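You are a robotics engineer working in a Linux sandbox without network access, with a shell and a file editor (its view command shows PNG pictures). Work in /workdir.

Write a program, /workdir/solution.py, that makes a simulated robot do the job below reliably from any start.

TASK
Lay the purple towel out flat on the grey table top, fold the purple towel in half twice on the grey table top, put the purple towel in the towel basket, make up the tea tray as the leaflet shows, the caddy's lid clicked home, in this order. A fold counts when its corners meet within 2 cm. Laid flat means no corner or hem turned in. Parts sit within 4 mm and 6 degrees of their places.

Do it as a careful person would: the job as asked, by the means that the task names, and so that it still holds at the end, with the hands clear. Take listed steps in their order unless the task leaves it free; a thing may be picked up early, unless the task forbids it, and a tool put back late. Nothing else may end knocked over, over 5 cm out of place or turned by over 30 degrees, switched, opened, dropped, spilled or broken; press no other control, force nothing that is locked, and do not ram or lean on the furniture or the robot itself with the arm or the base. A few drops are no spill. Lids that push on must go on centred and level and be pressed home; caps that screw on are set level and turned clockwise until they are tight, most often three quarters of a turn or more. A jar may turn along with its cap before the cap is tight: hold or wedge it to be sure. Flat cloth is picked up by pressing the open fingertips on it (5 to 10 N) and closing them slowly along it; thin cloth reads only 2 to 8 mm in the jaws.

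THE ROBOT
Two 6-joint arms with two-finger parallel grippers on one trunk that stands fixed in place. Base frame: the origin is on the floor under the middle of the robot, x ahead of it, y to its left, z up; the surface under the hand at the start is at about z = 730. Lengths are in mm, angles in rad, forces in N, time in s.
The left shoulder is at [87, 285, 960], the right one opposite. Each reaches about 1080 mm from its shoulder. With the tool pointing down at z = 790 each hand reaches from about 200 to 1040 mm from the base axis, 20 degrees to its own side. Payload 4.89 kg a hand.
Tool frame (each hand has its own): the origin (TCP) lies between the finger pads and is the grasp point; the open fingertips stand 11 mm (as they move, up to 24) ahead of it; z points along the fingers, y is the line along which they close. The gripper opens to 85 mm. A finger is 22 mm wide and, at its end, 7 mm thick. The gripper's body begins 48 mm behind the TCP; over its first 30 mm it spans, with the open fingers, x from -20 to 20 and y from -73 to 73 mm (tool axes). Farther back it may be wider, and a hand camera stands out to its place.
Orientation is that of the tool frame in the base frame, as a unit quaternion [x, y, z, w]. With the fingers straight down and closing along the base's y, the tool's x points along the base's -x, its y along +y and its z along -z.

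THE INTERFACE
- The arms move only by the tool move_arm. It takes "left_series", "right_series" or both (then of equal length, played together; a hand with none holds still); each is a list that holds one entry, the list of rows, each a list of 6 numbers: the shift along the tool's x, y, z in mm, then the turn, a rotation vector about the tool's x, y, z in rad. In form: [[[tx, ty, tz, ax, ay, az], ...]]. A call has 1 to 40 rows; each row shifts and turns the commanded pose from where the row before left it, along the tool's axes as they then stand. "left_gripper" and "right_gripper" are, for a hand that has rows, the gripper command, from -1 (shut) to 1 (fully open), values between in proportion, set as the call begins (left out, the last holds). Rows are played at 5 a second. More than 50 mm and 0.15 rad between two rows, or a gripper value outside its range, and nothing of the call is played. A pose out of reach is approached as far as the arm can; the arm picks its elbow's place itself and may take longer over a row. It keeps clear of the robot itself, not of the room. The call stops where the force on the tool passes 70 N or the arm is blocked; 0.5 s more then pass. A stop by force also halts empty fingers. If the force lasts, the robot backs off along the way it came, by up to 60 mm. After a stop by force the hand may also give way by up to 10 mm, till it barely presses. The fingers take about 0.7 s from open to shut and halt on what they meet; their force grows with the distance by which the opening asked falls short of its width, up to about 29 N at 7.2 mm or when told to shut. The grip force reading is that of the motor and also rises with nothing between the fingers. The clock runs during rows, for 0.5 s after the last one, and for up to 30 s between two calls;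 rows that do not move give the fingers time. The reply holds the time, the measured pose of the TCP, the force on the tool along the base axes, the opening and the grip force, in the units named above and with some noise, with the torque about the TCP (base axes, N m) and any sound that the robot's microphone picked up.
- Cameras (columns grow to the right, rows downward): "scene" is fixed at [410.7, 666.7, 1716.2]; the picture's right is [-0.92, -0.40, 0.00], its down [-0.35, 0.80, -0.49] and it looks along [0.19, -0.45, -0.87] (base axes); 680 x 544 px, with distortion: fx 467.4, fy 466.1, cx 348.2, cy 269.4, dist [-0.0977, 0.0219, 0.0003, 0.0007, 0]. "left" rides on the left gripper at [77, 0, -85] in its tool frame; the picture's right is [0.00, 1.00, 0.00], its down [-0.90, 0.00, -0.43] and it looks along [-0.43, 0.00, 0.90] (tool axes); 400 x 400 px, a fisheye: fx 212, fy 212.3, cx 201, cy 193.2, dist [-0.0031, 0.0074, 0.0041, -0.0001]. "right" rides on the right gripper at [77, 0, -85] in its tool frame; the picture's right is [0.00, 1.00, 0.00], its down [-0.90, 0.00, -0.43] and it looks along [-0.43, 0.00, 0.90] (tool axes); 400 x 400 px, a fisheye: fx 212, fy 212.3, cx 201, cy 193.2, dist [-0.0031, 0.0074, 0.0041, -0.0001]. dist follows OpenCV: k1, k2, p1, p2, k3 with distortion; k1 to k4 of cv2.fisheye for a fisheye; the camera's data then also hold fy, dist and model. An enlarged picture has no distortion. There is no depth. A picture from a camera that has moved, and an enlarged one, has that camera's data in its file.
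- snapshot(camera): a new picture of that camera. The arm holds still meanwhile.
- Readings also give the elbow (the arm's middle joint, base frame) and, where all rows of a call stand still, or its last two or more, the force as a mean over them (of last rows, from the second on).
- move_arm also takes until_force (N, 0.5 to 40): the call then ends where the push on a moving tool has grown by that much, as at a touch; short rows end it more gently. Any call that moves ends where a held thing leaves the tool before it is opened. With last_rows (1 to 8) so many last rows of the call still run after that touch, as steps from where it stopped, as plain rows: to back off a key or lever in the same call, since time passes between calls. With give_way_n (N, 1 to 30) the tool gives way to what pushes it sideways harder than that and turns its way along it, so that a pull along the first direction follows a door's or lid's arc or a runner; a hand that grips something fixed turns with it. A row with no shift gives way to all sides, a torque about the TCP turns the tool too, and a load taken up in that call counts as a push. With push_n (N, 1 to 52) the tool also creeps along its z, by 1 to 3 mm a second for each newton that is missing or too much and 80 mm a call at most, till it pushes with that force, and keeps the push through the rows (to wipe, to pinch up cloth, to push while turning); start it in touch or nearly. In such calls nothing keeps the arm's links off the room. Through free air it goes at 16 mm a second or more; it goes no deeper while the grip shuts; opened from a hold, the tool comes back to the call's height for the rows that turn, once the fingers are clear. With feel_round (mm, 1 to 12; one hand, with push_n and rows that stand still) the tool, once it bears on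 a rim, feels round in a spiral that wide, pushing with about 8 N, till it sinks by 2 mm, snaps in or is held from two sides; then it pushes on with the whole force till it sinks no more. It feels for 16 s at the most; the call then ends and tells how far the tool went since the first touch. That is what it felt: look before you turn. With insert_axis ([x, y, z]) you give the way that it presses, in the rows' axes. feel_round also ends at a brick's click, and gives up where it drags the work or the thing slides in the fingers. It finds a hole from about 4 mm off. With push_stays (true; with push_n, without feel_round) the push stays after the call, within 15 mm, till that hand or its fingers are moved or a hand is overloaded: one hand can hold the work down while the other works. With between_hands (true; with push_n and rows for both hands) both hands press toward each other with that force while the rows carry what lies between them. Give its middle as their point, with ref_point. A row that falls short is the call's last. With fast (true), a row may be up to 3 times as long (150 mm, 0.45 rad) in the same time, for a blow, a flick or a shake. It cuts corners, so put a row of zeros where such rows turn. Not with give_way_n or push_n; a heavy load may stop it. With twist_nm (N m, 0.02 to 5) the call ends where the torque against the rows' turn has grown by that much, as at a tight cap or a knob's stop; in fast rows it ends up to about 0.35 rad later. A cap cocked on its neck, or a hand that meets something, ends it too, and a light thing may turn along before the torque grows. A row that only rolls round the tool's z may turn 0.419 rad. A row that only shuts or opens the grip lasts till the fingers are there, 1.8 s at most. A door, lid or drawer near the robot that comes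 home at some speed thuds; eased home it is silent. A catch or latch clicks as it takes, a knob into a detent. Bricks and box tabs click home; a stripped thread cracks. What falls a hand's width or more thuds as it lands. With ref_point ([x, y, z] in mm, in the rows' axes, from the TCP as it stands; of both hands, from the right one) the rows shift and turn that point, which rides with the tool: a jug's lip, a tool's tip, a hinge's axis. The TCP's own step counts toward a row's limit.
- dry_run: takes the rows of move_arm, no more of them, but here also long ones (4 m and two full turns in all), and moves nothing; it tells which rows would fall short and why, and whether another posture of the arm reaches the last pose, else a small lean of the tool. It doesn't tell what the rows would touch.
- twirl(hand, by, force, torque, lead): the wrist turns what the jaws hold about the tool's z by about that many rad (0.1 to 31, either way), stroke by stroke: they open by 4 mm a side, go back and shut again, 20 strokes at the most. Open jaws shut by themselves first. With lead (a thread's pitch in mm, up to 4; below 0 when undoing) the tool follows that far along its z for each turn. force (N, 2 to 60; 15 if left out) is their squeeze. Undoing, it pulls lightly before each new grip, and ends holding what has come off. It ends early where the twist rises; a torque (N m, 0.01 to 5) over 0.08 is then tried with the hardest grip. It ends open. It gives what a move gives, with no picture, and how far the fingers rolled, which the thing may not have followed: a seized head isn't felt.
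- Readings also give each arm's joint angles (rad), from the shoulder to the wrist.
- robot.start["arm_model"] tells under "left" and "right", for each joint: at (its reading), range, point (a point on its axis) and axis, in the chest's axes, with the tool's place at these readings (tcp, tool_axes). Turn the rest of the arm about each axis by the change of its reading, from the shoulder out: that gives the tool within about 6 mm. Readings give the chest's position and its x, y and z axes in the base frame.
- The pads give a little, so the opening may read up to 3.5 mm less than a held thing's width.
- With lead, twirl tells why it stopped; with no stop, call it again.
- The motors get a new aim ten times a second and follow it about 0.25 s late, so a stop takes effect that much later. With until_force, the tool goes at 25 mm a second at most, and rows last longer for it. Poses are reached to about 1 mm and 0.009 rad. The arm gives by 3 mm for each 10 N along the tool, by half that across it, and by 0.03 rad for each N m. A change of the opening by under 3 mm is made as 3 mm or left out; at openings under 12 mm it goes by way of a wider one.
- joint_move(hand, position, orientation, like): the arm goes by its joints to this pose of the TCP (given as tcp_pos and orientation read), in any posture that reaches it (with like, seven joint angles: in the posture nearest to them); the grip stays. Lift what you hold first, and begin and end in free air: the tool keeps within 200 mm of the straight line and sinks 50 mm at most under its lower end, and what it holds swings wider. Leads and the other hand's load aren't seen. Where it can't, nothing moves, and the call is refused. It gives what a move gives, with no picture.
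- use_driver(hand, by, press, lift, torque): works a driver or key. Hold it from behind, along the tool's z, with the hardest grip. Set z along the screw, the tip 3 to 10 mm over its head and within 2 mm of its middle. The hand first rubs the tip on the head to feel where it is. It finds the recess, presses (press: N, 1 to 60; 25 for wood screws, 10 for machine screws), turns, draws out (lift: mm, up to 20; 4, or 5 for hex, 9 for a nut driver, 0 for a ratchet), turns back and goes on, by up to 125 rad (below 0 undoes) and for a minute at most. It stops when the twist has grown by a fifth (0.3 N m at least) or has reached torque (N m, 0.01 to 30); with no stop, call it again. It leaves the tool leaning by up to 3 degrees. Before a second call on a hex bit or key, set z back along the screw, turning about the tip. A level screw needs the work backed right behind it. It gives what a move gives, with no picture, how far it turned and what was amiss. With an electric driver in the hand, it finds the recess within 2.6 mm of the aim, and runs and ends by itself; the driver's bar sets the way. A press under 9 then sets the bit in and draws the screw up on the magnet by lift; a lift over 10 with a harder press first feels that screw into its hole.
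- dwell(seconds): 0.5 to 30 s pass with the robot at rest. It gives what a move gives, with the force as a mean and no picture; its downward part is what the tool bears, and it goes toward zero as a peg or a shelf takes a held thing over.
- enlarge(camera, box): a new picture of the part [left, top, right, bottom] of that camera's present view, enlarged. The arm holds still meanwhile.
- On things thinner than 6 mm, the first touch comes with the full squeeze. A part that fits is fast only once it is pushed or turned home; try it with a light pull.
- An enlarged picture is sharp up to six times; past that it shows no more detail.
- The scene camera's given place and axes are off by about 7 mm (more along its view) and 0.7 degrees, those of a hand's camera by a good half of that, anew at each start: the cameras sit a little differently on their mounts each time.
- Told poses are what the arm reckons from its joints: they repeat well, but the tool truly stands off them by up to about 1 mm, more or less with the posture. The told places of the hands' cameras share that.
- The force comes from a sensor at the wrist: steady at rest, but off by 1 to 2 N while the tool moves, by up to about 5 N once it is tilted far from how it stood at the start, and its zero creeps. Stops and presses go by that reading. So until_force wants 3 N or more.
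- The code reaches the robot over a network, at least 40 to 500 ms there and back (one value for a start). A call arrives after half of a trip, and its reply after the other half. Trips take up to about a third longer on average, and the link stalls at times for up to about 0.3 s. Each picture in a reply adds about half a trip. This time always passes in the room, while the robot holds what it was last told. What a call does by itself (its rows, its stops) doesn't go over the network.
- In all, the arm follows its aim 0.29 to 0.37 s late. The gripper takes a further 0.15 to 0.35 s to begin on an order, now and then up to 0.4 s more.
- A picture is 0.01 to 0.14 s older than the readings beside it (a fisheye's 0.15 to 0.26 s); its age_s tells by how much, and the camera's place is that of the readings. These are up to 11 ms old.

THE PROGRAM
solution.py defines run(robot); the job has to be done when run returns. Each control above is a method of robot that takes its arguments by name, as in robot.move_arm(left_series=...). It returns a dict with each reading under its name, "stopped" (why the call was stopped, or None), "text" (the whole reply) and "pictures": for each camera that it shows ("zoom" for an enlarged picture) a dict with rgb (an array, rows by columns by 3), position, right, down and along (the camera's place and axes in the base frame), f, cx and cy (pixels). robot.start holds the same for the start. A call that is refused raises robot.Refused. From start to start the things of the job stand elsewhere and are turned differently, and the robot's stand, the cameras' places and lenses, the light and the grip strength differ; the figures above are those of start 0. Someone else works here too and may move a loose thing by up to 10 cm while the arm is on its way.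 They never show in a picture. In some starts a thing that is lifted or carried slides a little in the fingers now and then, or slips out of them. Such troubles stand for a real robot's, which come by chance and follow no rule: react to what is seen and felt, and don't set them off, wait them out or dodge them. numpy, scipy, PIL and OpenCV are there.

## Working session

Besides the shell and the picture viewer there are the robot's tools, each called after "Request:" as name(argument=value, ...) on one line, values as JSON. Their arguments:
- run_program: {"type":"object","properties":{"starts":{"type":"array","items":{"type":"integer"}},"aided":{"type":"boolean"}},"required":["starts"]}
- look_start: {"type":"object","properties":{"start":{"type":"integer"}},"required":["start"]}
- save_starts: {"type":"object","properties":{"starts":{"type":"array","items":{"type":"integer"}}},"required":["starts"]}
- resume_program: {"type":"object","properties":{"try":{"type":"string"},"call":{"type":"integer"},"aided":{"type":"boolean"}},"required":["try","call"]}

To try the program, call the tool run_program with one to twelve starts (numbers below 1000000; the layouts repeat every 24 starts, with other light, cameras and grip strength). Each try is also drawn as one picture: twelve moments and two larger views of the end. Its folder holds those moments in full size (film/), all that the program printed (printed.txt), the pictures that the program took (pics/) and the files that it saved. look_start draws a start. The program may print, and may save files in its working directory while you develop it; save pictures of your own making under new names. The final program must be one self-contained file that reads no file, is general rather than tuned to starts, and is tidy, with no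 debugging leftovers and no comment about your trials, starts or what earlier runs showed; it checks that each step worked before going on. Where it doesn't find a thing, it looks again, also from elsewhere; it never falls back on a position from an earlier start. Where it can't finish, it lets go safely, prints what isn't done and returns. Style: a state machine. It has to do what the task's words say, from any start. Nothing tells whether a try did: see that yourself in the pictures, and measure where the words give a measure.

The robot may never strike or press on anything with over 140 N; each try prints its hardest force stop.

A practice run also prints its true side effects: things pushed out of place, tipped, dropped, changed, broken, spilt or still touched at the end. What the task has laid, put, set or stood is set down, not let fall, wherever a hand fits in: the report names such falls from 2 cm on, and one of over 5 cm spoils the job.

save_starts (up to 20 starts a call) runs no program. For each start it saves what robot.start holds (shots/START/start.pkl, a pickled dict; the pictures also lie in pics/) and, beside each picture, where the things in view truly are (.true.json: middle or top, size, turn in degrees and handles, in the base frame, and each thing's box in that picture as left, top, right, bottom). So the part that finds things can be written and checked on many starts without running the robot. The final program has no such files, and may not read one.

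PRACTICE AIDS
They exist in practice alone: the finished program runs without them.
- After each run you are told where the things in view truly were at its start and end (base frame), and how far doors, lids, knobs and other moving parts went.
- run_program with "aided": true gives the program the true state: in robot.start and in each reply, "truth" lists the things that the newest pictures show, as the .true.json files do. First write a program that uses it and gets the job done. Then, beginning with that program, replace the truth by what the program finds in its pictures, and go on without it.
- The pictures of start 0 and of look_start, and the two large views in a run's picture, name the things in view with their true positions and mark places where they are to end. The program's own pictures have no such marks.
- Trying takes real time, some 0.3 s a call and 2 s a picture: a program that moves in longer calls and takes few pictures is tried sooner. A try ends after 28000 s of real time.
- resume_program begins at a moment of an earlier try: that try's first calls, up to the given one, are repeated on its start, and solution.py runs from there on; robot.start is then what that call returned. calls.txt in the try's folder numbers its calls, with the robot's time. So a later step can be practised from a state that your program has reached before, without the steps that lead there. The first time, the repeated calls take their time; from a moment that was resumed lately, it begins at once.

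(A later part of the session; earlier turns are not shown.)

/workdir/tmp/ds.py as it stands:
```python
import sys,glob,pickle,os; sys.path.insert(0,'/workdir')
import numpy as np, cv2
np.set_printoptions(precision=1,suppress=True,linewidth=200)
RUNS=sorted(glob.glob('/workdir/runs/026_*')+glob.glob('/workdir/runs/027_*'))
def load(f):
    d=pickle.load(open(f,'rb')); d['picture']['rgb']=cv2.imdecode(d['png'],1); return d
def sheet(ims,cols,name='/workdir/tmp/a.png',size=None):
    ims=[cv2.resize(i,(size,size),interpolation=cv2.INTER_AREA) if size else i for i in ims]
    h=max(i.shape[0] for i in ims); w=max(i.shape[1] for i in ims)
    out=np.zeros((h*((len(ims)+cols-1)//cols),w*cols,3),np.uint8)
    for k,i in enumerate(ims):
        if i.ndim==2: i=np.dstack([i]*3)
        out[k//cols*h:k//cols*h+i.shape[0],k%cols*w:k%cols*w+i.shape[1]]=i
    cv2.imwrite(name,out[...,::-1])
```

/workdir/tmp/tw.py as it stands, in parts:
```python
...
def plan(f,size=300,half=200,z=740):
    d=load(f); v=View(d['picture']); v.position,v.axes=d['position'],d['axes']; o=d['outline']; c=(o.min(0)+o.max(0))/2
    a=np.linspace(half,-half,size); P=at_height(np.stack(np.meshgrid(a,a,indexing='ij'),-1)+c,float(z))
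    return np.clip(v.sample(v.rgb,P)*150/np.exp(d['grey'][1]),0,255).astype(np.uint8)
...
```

Request:
run_program(starts=[148,151,152,153], aided=true)

```text
start 148: the program ran to its end; ended at 629 s after 233 calls; force stops 0; side effects: none; picture: runs/064_start148/film.png
truly, at the start (base frame, mm): purple towel middle [727.0, 30.0, 750.0], its own corners [[628.0, 75.0, 738.0], [678.0, -32.0, 733.0], [704.0, -94.0, 738.0], [837.0, 146.0, 739.0]], 31% lying open; grey table top top [908.0, 20.0, 730.0], turned -90.0 degrees; chaki basket top [882.0, -326.0, 734.0], turned -91.0 degrees; lacquer tea tray middle [665.0, 364.0, 740.0], turned -99.0 degrees; clay teapot middle [925.0, 502.0, 762.0], turned 129.0 degrees; tea strainer middle [861.0, 266.0, 749.0], turned -153.0 degrees; clay teapot lid middle [979.0, 253.0, 744.0], turned -86.0 degrees; copper caddy middle [621.0, -169.0, 762.0], turned -172.0 degrees; inner caddy lid middle [704.0, -169.0, 739.0], turned 53.0 degrees; celadon cup middle [958.0, 116.0, 758.0], turned 9.0 degrees; celadon cup middle [748.0, 158.0, 758.0], turned 132.0 degrees; wrapped sweet middle [931.0, -117.0, 738.0], turned -109.0 degrees; outer caddy lid middle [656.0, -343.0, 745.0], turned 53.0 degrees; towel basket middle [882.0, -326.0, 744.0], turned -91.0 degrees
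truly, at the end (base frame, mm): purple towel middle [724.0, -5.0, 740.0], its own corners [[550.0, 4.0, 737.0], [736.0, -66.0, 749.0], [739.0, -17.0, 749.0], [573.0, 60.0, 734.0]], 42% lying open; grey table top top [908.0, 20.0, 730.0], turned -90.0 degrees; chaki basket top [882.0, -326.0, 734.0], turned -91.0 degrees; lacquer tea tray middle [665.0, 364.0, 740.0], turned -99.0 degrees; clay teapot middle [925.0, 502.0, 762.0], turned 129.0 degrees; tea strainer middle [861.0, 266.0, 749.0], turned -153.0 degrees; clay teapot lid middle [979.0, 253.0, 744.0], turned -86.0 degrees; copper caddy middle [596.0, -264.0, 762.0], turned 177.0 degrees; inner caddy lid middle [695.0, -265.0, 739.0], turned 44.0 degrees; celadon cup middle [936.0, 353.0, 758.0], turned 30.0 degrees; celadon cup middle [835.0, 374.0, 758.0], turned -177.0 degrees; wrapped sweet middle [778.0, 570.0, 738.0], turned -74.0 degrees; outer caddy lid middle [656.0, -343.0, 745.0], turned 53.0 degrees
Not done: teapot, strainer, teapot lid, caddy, inner lid, outer lid, cup, cup, sweet.

start 151: the program ran to its end; ended at 551 s after 225 calls; force stops 0; side effects: none; picture: runs/064_start151/film.png
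truly, at the start (base frame, mm): purple towel middle [725.0, -16.0, 751.0], its own corners [[630.0, 29.0, 735.0], [676.0, -78.0, 733.0], [692.0, -132.0, 733.0], [847.0, 85.0, 738.0]], 35% lying open; grey table top top [908.0, -80.0, 730.0], turned -90.0 degrees; chaki basket top [898.0, -437.0, 734.0], turned -94.0 degrees; lacquer tea tray middle [657.0, 296.0, 740.0], turned -93.0 degrees; clay teapot middle [991.0, 361.0, 762.0], turned -144.0 degrees; tea strainer middle [844.0, 234.0, 749.0], turned -160.0 degrees; clay teapot lid middle [922.0, -6.0, 744.0], turned 21.0 degrees; copper caddy middle [690.0, -417.0, 762.0], turned -128.0 degrees; inner caddy lid middle [719.0, -273.0, 739.0], turned 11.0 degrees; celadon cup middle [960.0, -103.0, 758.0], turned 55.0 degrees; celadon cup middle [804.0, 102.0, 758.0], turned 168.0 degrees; wrapped sweet middle [846.0, -214.0, 738.0], turned 0.0 degrees; outer caddy lid middle [683.0, -626.0, 745.0], turned -118.0 degrees
truly, at the end (base frame, mm): purple towel middle [903.0, -440.0, 747.0], its own corners [[836.0, -503.0, 737.0], [823.0, -505.0, 761.0], [814.0, -503.0, 741.0], [824.0, -504.0, 737.0]], 26% lying open; grey table top top [908.0, -80.0, 730.0], turned -90.0 degrees; chaki basket top [898.0, -437.0, 734.0], turned -94.0 degrees; lacquer tea tray middle [657.0, 296.0, 740.0], turned -93.0 degrees; clay teapot middle [991.0, 361.0, 762.0], turned -144.0 degrees; tea strainer middle [844.0, 234.0, 749.0], turned -160.0 degrees; clay teapot lid middle [895.0, 492.0, 745.0], turned 50.0 degrees; copper caddy middle [690.0, -417.0, 762.0], turned -128.0 degrees; inner caddy lid middle [719.0, -273.0, 739.0], turned 11.0 degrees; celadon cup middle [733.0, 511.0, 758.0], turned 86.0 degrees; celadon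 cup middle [836.0, 392.0, 758.0], turned -108.0 degrees; wrapped sweet middle [976.0, 171.0, 738.0], turned -5.0 degrees; outer caddy lid middle [683.0, -626.0, 745.0], turned -118.0 degrees
Trouble in 'make_room': stopped in row 11 (left hand): the held thing left the tool; the commanded pose is now the measured one.
Not done: teapot, strainer, teapot lid, caddy, inner lid, outer lid, cup, cup, sweet.

start 152: the program ran to its end; ended at 458 s after 181 calls; force stops 0; side effects: none; picture: runs/064_start152/film.png
truly, at the start (base frame, mm): purple towel middle [730.0, 20.0, 749.0], its own corners [[638.0, 66.0, 733.0], [683.0, -39.0, 733.0], [708.0, -102.0, 738.0], [851.0, 130.0, 738.0]], 34% lying open; grey table top top [908.0, 20.0, 730.0], turned -90.0 degrees; chaki basket top [809.0, -381.0, 734.0], turned 79.0 degrees; lacquer tea tray middle [712.0, 387.0, 740.0], turned -96.0 degrees; clay teapot middle [914.0, 480.0, 762.0], turned 64.0 degrees; tea strainer middle [637.0, 202.0, 749.0], turned -16.0 degrees; clay teapot lid middle [950.0, 179.0, 744.0], turned 106.0 degrees; copper caddy middle [647.0, -151.0, 762.0], turned 98.0 degrees; inner caddy lid middle [584.0, -251.0, 739.0], turned 47.0 degrees; celadon cup middle [846.0, -150.0, 758.0], turned -77.0 degrees; celadon cup middle [850.0, 197.0, 758.0], turned 43.0 degrees; wrapped sweet middle [973.0, -100.0, 738.0], turned -76.0 degrees; outer caddy lid middle [635.0, -414.0, 745.0], turned 83.0 degrees; towel basket middle [809.0, -381.0, 744.0], turned 79.0 degrees
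truly, at the end (base frame, mm): purple towel middle [814.0, -384.0, 748.0], its own corners [[737.0, -434.0, 737.0], [722.0, -438.0, 762.0], [719.0, -442.0, 748.0], [720.0, -427.0, 742.0]], 26% lying open; grey table top top [908.0, 20.0, 730.0], turned -90.0 degrees; chaki basket top [809.0, -381.0, 734.0], turned 79.0 degrees; lacquer tea tray middle [712.0, 387.0, 740.0], turned -96.0 degrees; clay teapot middle [914.0, 480.0, 762.0], turned 64.0 degrees; tea strainer middle [637.0, 202.0, 749.0], turned -16.0 degrees; clay teapot lid middle [950.0, 179.0, 744.0], turned 106.0 degrees; copper caddy middle [880.0, 335.0, 762.0], turned 128.0 degrees; inner caddy lid middle [579.0, 634.0, 739.0], turned 118.0 degrees; celadon cup middle [741.0, 194.0, 758.0], turned -57.0 degrees; celadon cup middle [850.0, 197.0, 758.0], turned 43.0 degrees; wrapped sweet middle [973.0, -100.0, 738.0], turned -76.0 degrees; outer caddy lid middle [635.0, -414.0, 745.0], turned 83.0 degrees
Not done: teapot, strainer, teapot lid, caddy, inner lid, outer lid, cup, cup, sweet.

start 153: the program ran to its end; ended at 466 s after 192 calls; force stops 0; side effects: none; picture: runs/064_start153/film.png
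truly, at the start (base frame, mm): purple towel middle [680.0, 120.0, 749.0], its own corners [[588.0, 166.0, 733.0], [633.0, 61.0, 733.0], [658.0, -2.0, 738.0], [801.0, 230.0, 738.0]], 34% lying open; grey table top top [858.0, 120.0, 730.0], turned -90.0 degrees; chaki basket top [816.0, -243.0, 734.0], turned 87.0 degrees; lacquer tea tray middle [625.0, 459.0, 740.0], turned -83.0 degrees; clay teapot middle [970.0, 496.0, 762.0], turned -78.0 degrees; tea strainer middle [640.0, 246.0, 749.0], turned 113.0 degrees; clay teapot lid middle [843.0, 357.0, 744.0], turned 6.0 degrees; copper caddy middle [534.0, 37.0, 762.0], turned -64.0 degrees; inner caddy lid middle [621.0, -279.0, 739.0], turned 130.0 degrees; celadon cup middle [854.0, 181.0, 758.0], turned 143.0 degrees; celadon cup middle [903.0, 51.0, 758.0], turned 21.0 degrees; wrapped sweet middle [912.0, -47.0, 738.0], turned -76.0 degrees; outer caddy lid middle [538.0, -297.0, 745.0], turned -175.0 degrees; towel basket middle [816.0, -243.0, 744.0], turned 87.0 degrees
truly, at the end (base frame, mm): purple towel middle [817.0, -239.0, 746.0], its own corners [[747.0, -308.0, 737.0], [746.0, -316.0, 762.0], [734.0, -316.0, 743.0], [735.0, -304.0, 738.0]], 26% lying open; grey table top top [858.0, 120.0, 730.0], turned -90.0 degrees; chaki basket top [816.0, -243.0, 734.0], turned 87.0 degrees; lacquer tea tray middle [625.0, 459.0, 740.0], turned -83.0 degrees; clay teapot middle [970.0, 496.0, 762.0], turned -78.0 degrees; tea strainer middle [810.0, 467.0, 749.0], turned -178.0 degrees; clay teapot lid middle [843.0, 357.0, 744.0], turned 6.0 degrees; copper caddy middle [552.0, 728.0, 762.0], turned 6.0 degrees; inner caddy lid middle [621.0, -279.0, 739.0], turned 130.0 degrees; celadon cup middle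 [872.0, 608.0, 758.0], turned -177.0 degrees; celadon cup middle [572.0, -174.0, 758.0], turned 1.0 degrees; wrapped sweet middle [912.0, -47.0, 738.0], turned -76.0 degrees; outer caddy lid middle [538.0, -297.0, 745.0], turned -175.0 degrees
Not done: teapot, strainer, teapot lid, caddy, inner lid, outer lid, cup, cup, sweet.
```

```bash
cd /workdir; for s in 148 151 152 153; do echo "--- $s"; grep -v "^   #" runs/064_start$s/log.txt | grep -E "TOWEL|pinched|tightened|TROUBLE|===|SKIP|tidy" | sed -e 's/np.float64//g' | cut -c1-230; done; cat tmp/tw.py
```

```text
--- 148
=== survey call 0 real 0
=== make_room call 50 real 108
TOWEL folds 0 BAD spread 274 [[628, 75, 738], [678, -32, 733], [704, -94, 738], [837, 146, 739]] 0.31 786.0
=== spread call 128 real 222
  * pinched [(3.9, 33.3), (6.4, 13.1)]
  * tidy? 0 [[550.0, 147.0], [548.0, -170.0], [857.0, -147.0], [864.0, 134.0]] [316.5 309.8 280.6 315.3] [-1.5 -3.  -3.  -5.3] 1.02 0.21
TOWEL folds 0 BAD spread 431 [[551, 149, 733], [552, -168, 733], [856, -126, 733], [861, 133, 733]] 0.94 755.0
=== stroke call 146 real 303
  * tidy? 0 [[585.0, 107.0], [600.0, -205.0], [911.0, -200.0], [892.0, 91.0]] [312.3 311.7 291.6 307.3] [-2.7 -4.1 -1.6 -5.1] 0.99 0.2
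TOWEL folds 0 BAD spread 424 [[588, 109, 733], [600, -199, 733], [904, -173, 733], [889, 92, 733]] 0.92 749.0
=== stroke call 154 real 321
  * tidy? 0 [[630.0, 126.0], [617.0, -185.0], [927.0, -176.0], [942.0, 136.0]] [311.5 310.6 312.4 312.2] [-1.7 -2.1 -3.2 -5.4] 0.97 0.19
TOWEL folds 0 ok spread 451 [[631, 127, 733], [619, -182, 733], [927, -172, 733], [938, 137, 733]] 0.94 738.0
=== fold_first call 162 real 339
  * tidy? 1 [[650.0, 138.0], [618.0, -176.0], [771.0, -179.0], [790.0, 129.0]] [316.1 153.8 308.3 140.7] [-2.4 -2.5 -1.7 -0.7] 1.02 0.34
TOWEL folds 1 BAD spread 326 [[651, 141, 733], [619, -175, 733], [676, -166, 746], [710, 138, 746]] 0.48 756.0
=== spread call 180 real 515
  * pinched [(4.5, 32.6), (7.3, 15.9)]
  * tidy? 0 [[718.0, 158.0], [714.0, -165.0], [871.0, -158.0], [874.0, 150.0]] [322.5 157.4 307.8 156.4] [-2.2 -2.2 -6.4 -3.4] 1.01 0.23
TOWEL folds 0 BAD spread 319 [[723, 154, 733], [716, -163, 733], [726, -159, 742], [718, 156, 738]] 0.5 751.0
=== spread call 198 real 606
  * pinched [(6.4, 26.6), (6.4, 13.2)]
  * tidy? 0 [[701.0, 99.0], [808.0, -203.0], [919.0, -162.0], [850.0, 152.0]] [320.8 119.  321.  158.1] [-7.6 -7.7 -4.  -6.5] 1.04 0.39
TOWEL folds 0 BAD spread 305 [[703, 93, 733], [827, -181, 733], [810, -187, 750], [709, 100, 739]] 0.46 771.0
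=== spread call 216 real 680
  * pinched [(5.6, 25.3)]
  * tidy? 0 [[571.0, 58.0], [604.0, -114.0], [885.0, -38.0], [779.0, 97.0]] [174.7 291.5 171.8 211.7] [-2.9 -3.3  5.8 -9.1] 1.02 0.53
TOWEL folds 0 BAD spread 206 [[550, 4, 737], [736, -66, 749], [739, -17, 749], [573, 60, 734]] 0.42 777.0
SKIP towel
=== return_tray call 232 real 743
--- 151
=== survey call 0 real 0
=== make_room call 50 real 93
  * TROUBLE make_room stopped in row 11 (left hand): the held thing left the tool; the commanded pose is now the measured one 
=== recover call 105 real 181
=== survey call 107 real 184
=== make_room call 128 real 220
TOWEL folds 0 BAD spread 267 [[630, 29, 735], [676, -78, 733], [692, -132, 733], [847, 85, 738]] 0.35 792.0
=== spread call 148 real 254
  * pinched [(4.7, 26.9), (4.4, 26.9)]
  * tidy? 0 [[554.0, 120.0], [559.0, -198.0], [873.0, -189.0], [869.0, 122.0]] [318.1 313.6 310.5 315. ] [-0.1 -4.2 -8.5 -5.5] 1.0 0.17
TOWEL folds 0 ok spread 440 [[555, 120, 733], [561, -197, 733], [870, -185, 733], [869, 117, 734]] 0.99 740.0
=== fold_first call 166 real 327
  * tightened [(6.5, 4.2)] [(4.4, 26.7)]
  * tidy? 1 [[562.0, 131.0], [555.0, -193.0], [713.0, -194.0], [715.0, 124.0]] [323.9 157.6 318.3 153.2] [-1.  -5.9 -1.2 -3.3] 1.0 0.18
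TOWEL folds 1 ok spread 324 [[561, 122, 733], [565, -196, 733], [556, -187, 743], [564, 128, 747]] 0.52 749.0
=== fold_second call 181 real 407
  * tidy? 2 [[560.0, 132.0], [556.0, -31.0], [714.0, -28.0], [714.0, 129.0]] [163.5 158.3 157.5 154.5] [-1.5 -0.5 -2.1 -1.1] 1.01 0.24
TOWEL folds 2 ok spread 17 [[558, 115, 733], [566, 115, 761], [559, 131, 743], [561, 123, 738]] 0.27 761.0
=== turn_pad call 201 real 471
  * tidy? 2 [[695.0, 25.0], [605.0, -102.0], [740.0, -197.0], [825.0, -62.0]] [155.7 165.2 159.  156.4] [-2.2 -1.2 -2.  -4.4] 1.0 0.23
TOWEL folds 2 ok spread 17 [[617, -113, 733], [622, -107, 761], [605, -103, 743], [613, -107, 738]] 0.27 761.0
=== stow call 208 real 491
  * tidy? 2 [[831.0, -354.0], [814.0, -507.0], [982.0, -521.0], [988.0, -361.0]] [153.7 168.4 160.1 156.5] [-1.8 -5.2 -1.9 -4.3] 1.0 0.2
TOWEL folds 2 ok spread 22 [[836, -503, 737], [823, -505, 761], [814, -503, 741], [824, -504, 737]] 0.26 764.0
=== return_tray call 224 real 562
--- 152
=== survey call 0 real 0
=== make_room call 50 real 111
TOWEL folds 0 BAD spread 273 [[638, 66, 733], [683, -39, 733], [708, -102, 738], [851, 130, 738]] 0.34 788.0
=== spread call 101 real 191
  * pinched [(4.5, 35.3), (4.5, 22.4)]
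  * tidy? 0 [[562.0, 117.0], [546.0, -201.0], [863.0, -210.0], [877.0, 98.0]] [318.8 317.  308.1 315.5] [-1.6 -1.7 -3.5 -4.5] 1.01 0.16
TOWEL folds 0 ok spread 441 [[563, 116, 733], [548, -201, 733], [862, -208, 733], [874, 95, 735]] 0.99 743.0
=== fold_first call 119 real 253
  * tightened [(6.3, 6.5)] [(4.5, 34.7)]
  * tidy? 1 [[568.0, 129.0], [540.0, -197.0], [697.0, -207.0], [721.0, 113.0]] [327.2 157.7 320.9 153.7] [ -2.4 -10.1  -1.3  -3.5] 1.0 0.23
TOWEL folds 1 ok spread 328 [[564, 114, 733], [555, -201, 733], [541, -186, 739], [570, 127, 743]] 0.52 747.0
=== fold_second call 137 real 396
  * tidy? 2 [[564.0, 124.0], [554.0, -36.0], [712.0, -43.0], [722.0, 118.0]] [160.  157.4 161.3 157.9] [-4.1 -1.7 -2.9 -5.7] 1.0 0.21
TOWEL folds 2 ok spread 15 [[565, 111, 733], [569, 114, 759], [559, 119, 745], [571, 125, 737]] 0.26 760.0
=== turn_pad call 157 real 465
  * tidy? 2 [[704.0, 11.0], [608.0, -117.0], [737.0, -214.0], [830.0, -86.0]] [159.8 162.1 157.7 159. ] [-6.1 -5.5 -2.3 -4.1] 0.99 0.2
TOWEL folds 2 ok spread 15 [[620, -123, 733], [621, -118, 759], [611, -123, 745], [613, -110, 737]] 0.27 759.0
=== stow call 164 real 487
  * tidy? 2 [[751.0, -291.0], [717.0, -441.0], [874.0, -476.0], [909.0, -317.0]] [153.9 160.6 162.3 160.5] [-2.4 -2.1 -3.1 -4.8] 1.0 0.18
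TOWEL folds 2 ok spread 20 [[737, -434, 737], [722, -438, 762], [719, -442, 748], [720, -427, 742]] 0.26 765.0
=== return_tray call 180 real 556
--- 153
=== survey call 0 real 0
=== make_room call 49 real 102
TOWEL folds 0 BAD spread 273 [[588, 166, 733], [633, 61, 733], [658, -2, 738], [801, 230, 738]] 0.34 788.0
=== spread call 113 real 200
  * pinched [(4.8, 30.9), (4.0, 30.9)]
  * tidy? 0 [[513.0, 247.0], [497.0, -70.0], [812.0, -83.0], [826.0, 226.0]] [317.5 315.5 309.  313.9] [-1.5 -3.1 -4.6 -5.2] 1.0 0.16
TOWEL folds 0 ok spread 441 [[515, 249, 733], [499, -69, 733], [810, -79, 733], [823, 225, 734]] 0.99 741.0
=== fold_first call 131 real 270
  * tightened [(6.4, 5.8)] [(4.8, 30.6)]
  * tidy? 1 [[520.0, 255.0], [491.0, -67.0], [648.0, -78.0], [672.0, 242.0]] [323.5 157.3 320.5 152.6] [-2.5 -9.7 -1.9 -3. ] 1.0 0.19
TOWEL folds 1 ok spread 326 [[517, 247, 733], [501, -70, 733], [492, -55, 739], [523, 255, 745]] 0.51 747.0
=== fold_second call 145 real 328
  * tidy? 2 [[516.0, 251.0], [501.0, 91.0], [661.0, 84.0], [672.0, 243.0]] [160.  159.6 159.  156.6] [-2.7 -2.1 -5.2 -8.6] 1.0 0.22
TOWEL folds 2 ok spread 12 [[516, 243, 733], [518, 239, 765], [510, 248, 743], [521, 251, 737]] 0.26 765.0
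=== turn_pad call 166 real 408
  * tidy? 2 [[655.0, 142.0], [561.0, 11.0], [693.0, -86.0], [781.0, 47.0]] [161.  163.4 159.2 157.8] [-8.3 -3.7 -3.1 -5.3] 1.01 0.23
TOWEL folds 2 ok spread 18 [[571, 10, 733], [577, 5, 764], [563, 8, 743], [566, 19, 737]] 0.27 764.0
=== stow call 174 real 438
  * tidy? 2 [[739.0, -159.0], [731.0, -320.0], [898.0, -320.0], [899.0, -159.0]] [160.7 166.5 160.5 160.5] [-0.  -6.4 -3.  -4.2] 1.0 0.2
TOWEL folds 2 ok spread 16 [[747, -308, 737], [746, -316, 762], [734, -316, 743], [735, -304, 738]] 0.26 763.0
=== return_tray call 191 real 518
from ds import *
from solution import *
def plan(f,size=300,half=200,z=740):
    d=load(f); v=View(d['picture']); v.position,v.axes=d['position'],d['axes']; o=d['outline']; c=(o.min(0)+o.max(0))/2
    a=np.linspace(half,-half,size); P=at_height(np.stack(np.meshgrid(a,a,indexing='ij'),-1)+c,float(z))
    return np.clip(v.sample(v.rgb,P)*150/np.exp(d['grey'][1]),0,255).astype(np.uint8)
if __name__=='__main__':
    first,size=int(sys.argv[1]),int(sys.argv[2]); rs=sys.argv[3:]; out=[]; n=max(len(glob.glob(r+'/towel*.pkl')) for r in rs); idx=range(first,n+1)
    for r in rs:
        for i in idx:
            f=f'{r}/towel{i}.pkl'; im=plan(f,size) if os.path.exists(f) else np.zeros((size,size,3),np.uint8)
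            cv2.putText(im,r.split('start')[-1]+':'+str(i),(2,12),0,0.4,(0,0,0)); out.append(im)
    per=max(1,1500//(size*len(idx))); sheet(out,len(idx)*min(per,len(rs)))
```

```bash
cd /workdir/tmp; ls ../runs/064_start148/towel*; cat > tw1.py <<'E'
from tw import *
r=sys.argv[1]; size=int(sys.argv[2]); idx=[int(x) for x in sys.argv[3:]]
out=[]
for i in idx:
    im=plan(f'{r}/towel{i}.pkl',size); cv2.putText(im,str(i),(2,12),0,0.4,(0,0,0)); out.append(im)
sheet(out,max(1,1500//size))
E
python3 tw1.py ../runs/064_start148 370 2 3 4 5 6 7 8 9; grep -A22 "=== stroke call 146" ../runs/064_start148/log.txt | cut -c1-170
```

```text
../runs/064_start148/towel1.pkl
../runs/064_start148/towel2.pkl
../runs/064_start148/towel3.pkl
../runs/064_start148/towel4.pkl
../runs/064_start148/towel5.pkl
../runs/064_start148/towel6.pkl
../runs/064_start148/towel7.pkl
../runs/064_start148/towel8.pkl
../runs/064_start148/towel9.pkl
=== stroke call 146 real 303
   #147 360.7 l [648.9, 42.1, 829.6, -0.3, -0.1, 0.3] F[0.3, -0.6, 0.0] w0.0 g17.3 j21   
   #147 360.7 r [804.8, -99.7, 826.9, 47.8, 0.2, 0.2] F[0.1, -0.3, 0.6] w0.0 g26.9 j-34   
   #148 362.1 l [649.1, 42.3, 782.1, -0.3, -0.1, 0.3] F[0.1, -0.7, 0.5] w0.0 g17.2 j21   
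   #148 362.1 r [804.8, -100.1, 779.0, 47.8, 0.1, 0.2] F[0.2, 0.2, 0.8] w0.0 g26.8 j-34   
   #149 365.0 l [649.0, 42.3, 768.6, -0.3, -0.0, 0.3] F[0.5, -0.4, 0.1] w0.0 g17.1 j21 {'push_n': 4}  
   #149 365.0 r [804.2, -99.1, 765.3, 47.8, 0.2, 0.2] F[0.2, -0.3, 0.9] w0.0 g26.4 j-34 {'push_n': 4}  
   #150 369.0 l [650.2, 41.3, 757.2, -0.3, 0.2, 0.1] F[2.6, -2.2, 3.6] w0.0 g17.6 j21 {'push_n': 4}  
   #150 369.0 r [878.8, -166.3, 758.0, 47.8, -0.4, 0.3] F[-3.8, 4.0, 5.4] w0.0 g26.4 j-39 {'push_n': 4}  
   #151 370.6 l [649.1, 42.4, 825.4, -0.3, -0.0, 0.2] F[0.1, -0.1, 0.4] w0.0 g17.9 j21   
   #151 370.6 r [879.7, -168.3, 826.1, 47.8, -0.4, 0.0] F[0.0, -0.4, -0.2] w0.0 g26.5 j-40   
   #152 374.7 l [367.4, 519.1, 1019.3, 0.1, -0.1, -0.1] F[0.1, -0.4, 0.4] w0.0 g17.1 j-42   
   #153 378.1 r [749.4, -11.0, 1071.2, 0.0, -0.9, 0.0] F[0.3, -0.4, 0.3] w84.8 g0.0 j21   
   #154 enlarge {'camera': 'right', 'box': [97, 13, 307, 223]}
  * tidy? 0 [[585.0, 107.0], [600.0, -205.0], [911.0, -200.0], [892.0, 91.0]] [312.3 311.7 291.6 307.3] [-2.7 -4.1 -1.6 -5.1] 0.99 0.2
TOWEL folds 0 BAD spread 424 [[588, 109, 733], [600, -199, 733], [904, -173, 733], [889, 92, 733]] 0.92 749.0
=== stroke call 154 real 321
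   #155 383.3 l [841.4, 44.0, 827.9, -44.9, -0.2, -0.3] F[-0.1, 0.1, 0.7] w0.0 g17.0 j-28   
   #155 383.3 r [693.2, -107.3, 827.5, 0.0, 0.3, -0.1] F[0.0, -0.1, 0.5] w0.0 g25.9 j15   
   #156 384.6 l [841.7, 44.4, 779.9, -44.9, -0.1, -0.1] F[0.1, -0.1, 0.7] w0.0 g17.0 j-28   
   #156 384.6 r [693.5, -107.4, 779.6, 0.0, 0.3, -0.1] F[0.2, -0.2, 0.5] w0.0 g26.1 j15   
   #157 387.6 l [841.7, 44.1, 765.8, -44.9, -0.1, -0.1] F[0.2, 0.0, -0.1] w0.0 g17.2 j-28 {'push_n': 4}  
   #157 387.6 r [693.7, -107.0, 764.4, 0.0, 0.3, -0.1] F[0.2, 0.1, 0.8] w0.0 g26.3 j15 {'push_n': 4}  
```

View /workdir/tmp/a.png

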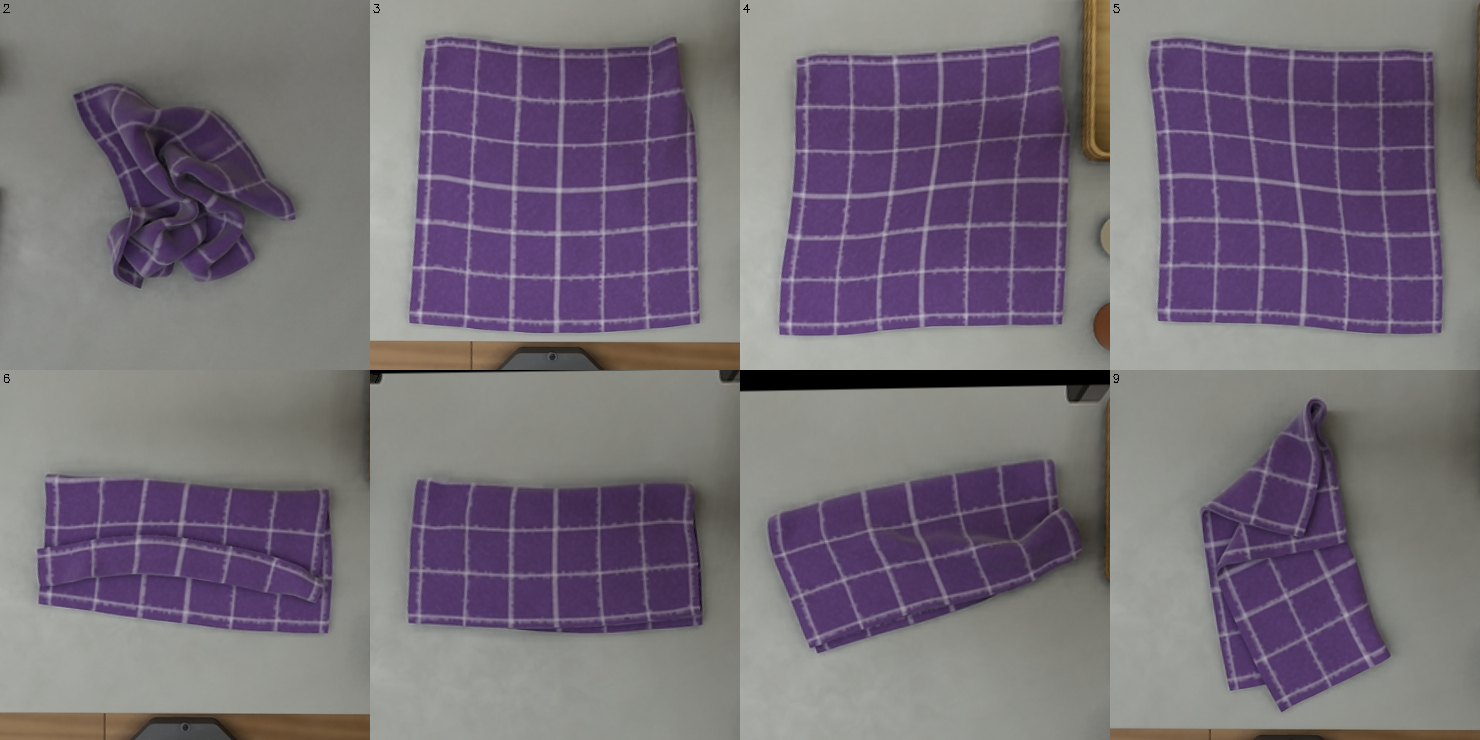

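```bash
cd /workdir; sed -n '/=== fold_first call 162/,/=== spread call 180/p' runs/064_start148/log.txt | cut -c1-190; echo; sed -n '/=== fold_first/,/=== fold_second/p' runs/064_start152/log.txt | cut -c1-190
```

```text
=== fold_first call 162 real 339
   #163 406.2 l [901.3, 126.8, 821.4, -90.4, -0.3, -4.9] F[0.0, -0.3, 0.2] w40.0 g0.2 j-80   
   #163 406.2 r [911.6, -157.2, 822.0, 89.8, 0.1, 5.1] F[0.5, -0.8, 0.3] w40.3 g0.1 j-81   
   #164 407.9 l [907.8, 125.4, 757.0, -90.6, -0.2, -4.5] F[-0.5, -0.1, 4.4] w40.0 g0.5 j-80   
   #164 407.9 r [914.2, -156.3, 756.0, 89.6, 0.1, 5.1] F[-0.1, -0.7, 0.8] w40.3 g0.1 j-81   
   #165 409.6 l [908.1, 125.3, 756.5, -90.5, -0.2, -4.3] F[0.8, -0.3, 7.2] w40.3 g0.5 j-80 {'push_n': 8}  
   #165 409.6 r [914.2, -156.1, 753.7, 89.6, 0.1, 4.7] F[-0.1, 0.4, 8.8] w40.9 g1.0 j-81 {'push_n': 8}  
   #166 411.4 l [903.7, 125.1, 757.9, -90.5, -0.2, -6.1] F[3.2, 0.0, 9.5] w25.5 g1.6 j-80 {'push_n': 8}  
   #166 411.4 r [909.8, -156.2, 755.3, 89.7, 0.1, 6.7] F[3.9, -0.3, 8.2] w24.9 g1.7 j-81 {'push_n': 8}  
   #167 415.0 l [887.3, 128.6, 758.4, -90.4, -0.4, -9.8] F[1.8, -0.7, 6.4] w13.2 g0.9 j-80 {'push_n': 8}  
   #167 415.0 r [893.7, -159.0, 755.5, 89.8, -0.0, 9.9] F[3.6, -0.2, 7.0] w14.8 g0.9 j-82 {'push_n': 8}  
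   #168 428.8 l [879.1, 131.4, 757.8, -90.5, -0.1, -11.4] F[1.9, -3.3, 7.8] w4.8 g8.8 j-81 {'push_n': 8}  
   #168 428.8 r [884.5, -162.1, 754.9, 89.7, 0.3, 11.9] F[1.3, 1.9, 7.8] w7.3 g10.7 j-82 {'push_n': 8}  
   #169 437.7 l [870.6, 134.2, 757.6, -90.8, 0.3, -13.2] F[2.3, -7.2, 8.0] w4.8 g8.1 j-81 {'push_n': 8}  
   #169 437.7 r [876.2, -164.1, 755.2, 89.5, 0.3, 13.6] F[2.5, 6.0, 6.4] w6.7 g9.2 j-82 {'push_n': 8}  
   #170 446.7 l [862.3, 136.8, 757.7, -90.9, 0.5, -14.5] F[2.2, -10.9, 7.2] w4.8 g8.1 j-82 {'push_n': 8}  
   #170 446.7 r [867.4, -166.9, 755.2, 89.5, 0.5, 15.0] F[2.6, 9.4, 6.3] w5.9 g6.8 j-82 {'push_n': 8}  
   #171 455.6 l [853.5, 139.6, 757.7, -91.1, 0.7, -16.2] F[2.1, -12.8, 7.3] w4.8 g8.2 j-82 {'push_n': 8}  
   #171 455.6 r [859.6, -169.0, 754.9, 89.5, 0.5, 16.3] F[3.4, 11.5, 7.1] w5.9 g6.3 j-82 {'push_n': 8}  
   #172 464.6 l [845.6, 145.1, 757.7, -90.9, 0.3, -17.7] F[1.1, -11.0, 8.3] w4.8 g7.8 j-82 {'push_n': 8}  
   #172 464.6 r [851.3, -174.7, 755.0, 89.8, 0.5, 18.3] F[2.9, 10.2, 7.7] w5.6 g5.0 j-83 {'push_n': 8}  
   #173 474.1 l [837.5, 150.0, 757.5, -90.9, 0.2, -19.6] F[2.4, -9.2, 8.7] w4.8 g8.1 j-83 {'push_n': 8}  
   #173 474.1 r [842.8, -179.7, 754.5, 89.7, 0.4, 19.7] F[3.8, 6.0, 6.9] w3.1 g33.3 j-83 {'push_n': 8}  
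   #174 475.4 l [837.0, 150.3, 757.8, -90.9, 0.2, -19.7] F[2.0, -9.1, 7.4] w4.8 g8.2 j-83 {'push_n': 8}  
   #174 475.4 r [842.7, -179.7, 754.5, 89.7, 0.4, 19.7] F[3.4, 6.4, 6.9] w3.1 g33.1 j-83 {'push_n': 8}  
   #175 479.0 l [674.4, 118.7, 767.7, -90.4, -0.6, -0.3] F[-0.5, -0.1, 1.9] w4.5 g7.5 j-75   
   #175 479.0 r [670.1, -159.1, 767.8, 89.7, -0.4, 0.6] F[0.2, -0.1, 0.5] w3.1 g33.1 j-78   
   #176 481.1 l [674.3, 118.6, 766.7, -90.4, -0.6, -0.3] F[0.0, 0.2, 0.6] w30.5 g0.0 j-75   
   #176 481.1 r [670.0, -159.1, 767.7, 89.7, -0.4, 0.6] F[0.6, 0.2, 0.3] w30.0 g0.2 j-78   
   #177 482.9 l [673.8, 118.8, 847.2, -90.4, -0.6, -0.3] F[0.0, 0.2, 0.2] w30.5 g0.1 j-75   
   #177 482.9 r [670.1, -159.0, 847.5, 89.7, -0.4, 0.6] F[0.4, -0.3, -0.3] w30.0 g0.1 j-78   
   #178 486.6 l [367.7, 519.8, 1018.0, 0.2, 0.2, -0.3] F[0.1, -0.3, 0.4] w30.5 g0.1 j-43   
   #179 490.8 r [770.7, -27.4, 1068.5, 0.1, -4.7, -0.1] F[0.6, -0.4, 0.3] w84.8 g0.0 j19   
   #180 enlarge {'camera': 'right', 'box': [96, 11, 306, 221]}
  * tidy? 1 [[650.0, 138.0], [618.0, -176.0], [771.0, -179.0], [790.0, 129.0]] [316.1 153.8 308.3 140.7] [-2.4 -2.5 -1.7 -0.7] 1.02 0.34
TOWEL folds 1 BAD spread 326 [[651, 141, 733], [619, -175, 733], [676, -166, 746], [710, 138, 746]] 0.48 756.0
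=== spread call 180 real 515

=== fold_first call 119 real 253
   #120 292.1 l [864.0, 78.0, 823.3, -92.6, 0.0, -4.8] F[0.5, -0.4, 0.7] w40.5 g0.0 j-79   
   #120 292.1 r [851.2, -190.5, 823.3, 87.8, 0.1, 4.7] F[0.7, -0.7, -0.5] w40.5 g0.1 j-81   
   #121 293.5 l [864.0, 78.1, 757.9, -92.6, 0.0, -4.8] F[-0.5, -0.6, 0.4] w40.5 g0.1 j-79   
   #121 293.5 r [851.4, -189.9, 757.9, 87.8, 0.1, 4.7] F[0.1, -0.5, -0.1] w40.5 g0.1 j-81   
   #122 295.1 l [864.3, 78.2, 754.7, -92.6, 0.0, -4.5] F[-0.8, 1.3, 8.6] w40.8 g0.2 j-79 {'push_n': 8}  
   #122 295.1 r [851.8, -189.5, 754.0, 87.8, 0.1, 4.4] F[-0.7, -1.2, 8.3] w41.1 g1.9 j-81 {'push_n': 8}  
   #123 296.6 l [859.8, 78.2, 756.2, -93.1, 0.2, -6.2] F[4.4, -0.6, 8.4] w24.9 g0.9 j-79 {'push_n': 8}  
   #123 296.6 r [847.0, -189.9, 755.5, 87.9, 0.1, 6.1] F[5.1, -0.5, 7.9] w26.4 g1.4 j-81 {'push_n': 8}  
   #124 298.1 l [855.9, 78.2, 756.2, -92.8, 0.1, -9.9] F[3.9, 0.3, 8.8] w15.3 g0.6 j-79 {'push_n': 8}  
   #124 298.1 r [843.3, -189.5, 755.9, 88.0, 0.1, 9.8] F[4.1, -1.9, 8.1] w15.3 g1.8 j-81 {'push_n': 8}  
   #125 306.9 l [846.9, 82.1, 757.1, -93.1, 0.3, -12.3] F[1.8, -1.1, 8.0] w4.8 g34.7 j-80 {'push_n': 8}  
   #125 306.9 r [841.8, -189.5, 755.2, 87.8, 0.2, 12.6] F[2.0, -1.6, 8.3] w6.9 g8.4 j-82 {'push_n': 8}  
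   #126 315.7 l [839.0, 86.3, 756.3, -93.1, 0.3, -15.0] F[2.4, -1.4, 8.2] w4.5 g34.9 j-80 {'push_n': 8}  
   #126 315.7 r [842.3, -189.3, 755.3, 87.9, 0.1, 14.6] F[2.3, -1.2, 7.4] w6.3 g7.2 j-82 {'push_n': 8}  
   #127 324.4 l [830.3, 89.5, 755.7, -93.0, 0.5, -17.3] F[1.4, -4.4, 8.2] w4.5 g34.7 j-81 {'push_n': 8}  
   #127 324.4 r [842.3, -189.0, 755.3, 87.8, 0.2, 16.9] F[3.2, 0.7, 7.3] w6.3 g7.5 j-82 {'push_n': 8}  
   #128 333.2 l [822.4, 92.9, 755.5, -92.9, 0.6, -19.6] F[2.9, -7.2, 8.9] w4.5 g35.1 j-81 {'push_n': 8}  
   #128 333.2 r [842.0, -188.0, 755.1, 87.9, 0.2, 19.5] F[2.6, 2.2, 8.2] w6.3 g6.9 j-82 {'push_n': 8}  
   #129 337.3 l [818.7, 94.5, 755.6, -92.8, 0.5, -20.4] F[1.6, -8.4, 6.4] w4.5 g34.7 j-81 {'push_n': 8}  
   #129 337.3 r [842.2, -187.8, 755.1, 87.9, 0.3, 20.6] F[3.1, 2.3, 7.6] w6.3 g6.5 j-82 {'push_n': 8}  
   #130 339.5 r [841.7, -187.7, 755.3, 87.9, 0.6, 20.7] F[1.4, 3.6, 7.7] w5.7 g11.1 j-82 {'push_n': 8}  
   #131 341.0 r [842.0, -187.5, 755.1, 87.9, 0.3, 20.7] F[2.8, 4.4, 7.7] w4.5 g34.7 j-82 {'push_n': 8}  
  * tightened [(6.3, 6.5)] [(4.5, 34.7)]
   #132 344.4 l [604.9, 108.4, 769.8, -92.9, -0.2, -0.7] F[0.1, -4.0, 1.3] w4.5 g35.0 j-76   
   #132 344.4 r [599.8, -173.4, 766.7, 87.3, -0.1, 0.2] F[0.2, 3.8, 0.8] w4.5 g34.9 j-76   
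   #133 346.8 l [605.0, 108.4, 769.6, -92.9, 0.0, -0.8] F[0.2, -0.3, 0.6] w30.3 g0.2 j-76   
   #133 346.8 r [599.6, -173.3, 767.1, 87.2, 0.1, 0.4] F[-0.1, -0.6, 0.3] w30.3 g0.2 j-76   
   #134 348.4 l [605.3, 112.2, 849.1, -92.9, -0.6, -1.3] F[0.5, -0.2, -0.4] w30.3 g0.1 j-76   
   #134 348.4 r [600.5, -174.7, 846.4, 87.3, -0.3, 0.2] F[-0.1, -0.5, -0.8] w30.3 g0.0 j-76   
   #135 351.9 l [373.7, 523.1, 1024.1, -0.3, -0.5, 0.3] F[0.0, -0.5, -0.4] w30.3 g0.1 j-42   
   #136 355.9 r [703.8, -46.4, 1067.8, -0.2, -5.0, -0.1] F[0.8, -0.6, -1.0] w85.2 g0.1 j19   
   #137 enlarge {'camera': 'right', 'box': [96, 11, 306, 221]}
  * tidy? 1 [[568.0, 129.0], [540.0, -197.0], [697.0, -207.0], [721.0, 113.0]] [327.2 157.7 320.9 153.7] [ -2.4 -10.1  -1.3  -3.5] 1.0 0.23
TOWEL folds 1 ok spread 328 [[564, 114, 733], [555, -201, 733], [541, -186, 739], [570, 127, 743]] 0.52 747.0
=== fold_second call 137 real 396
```

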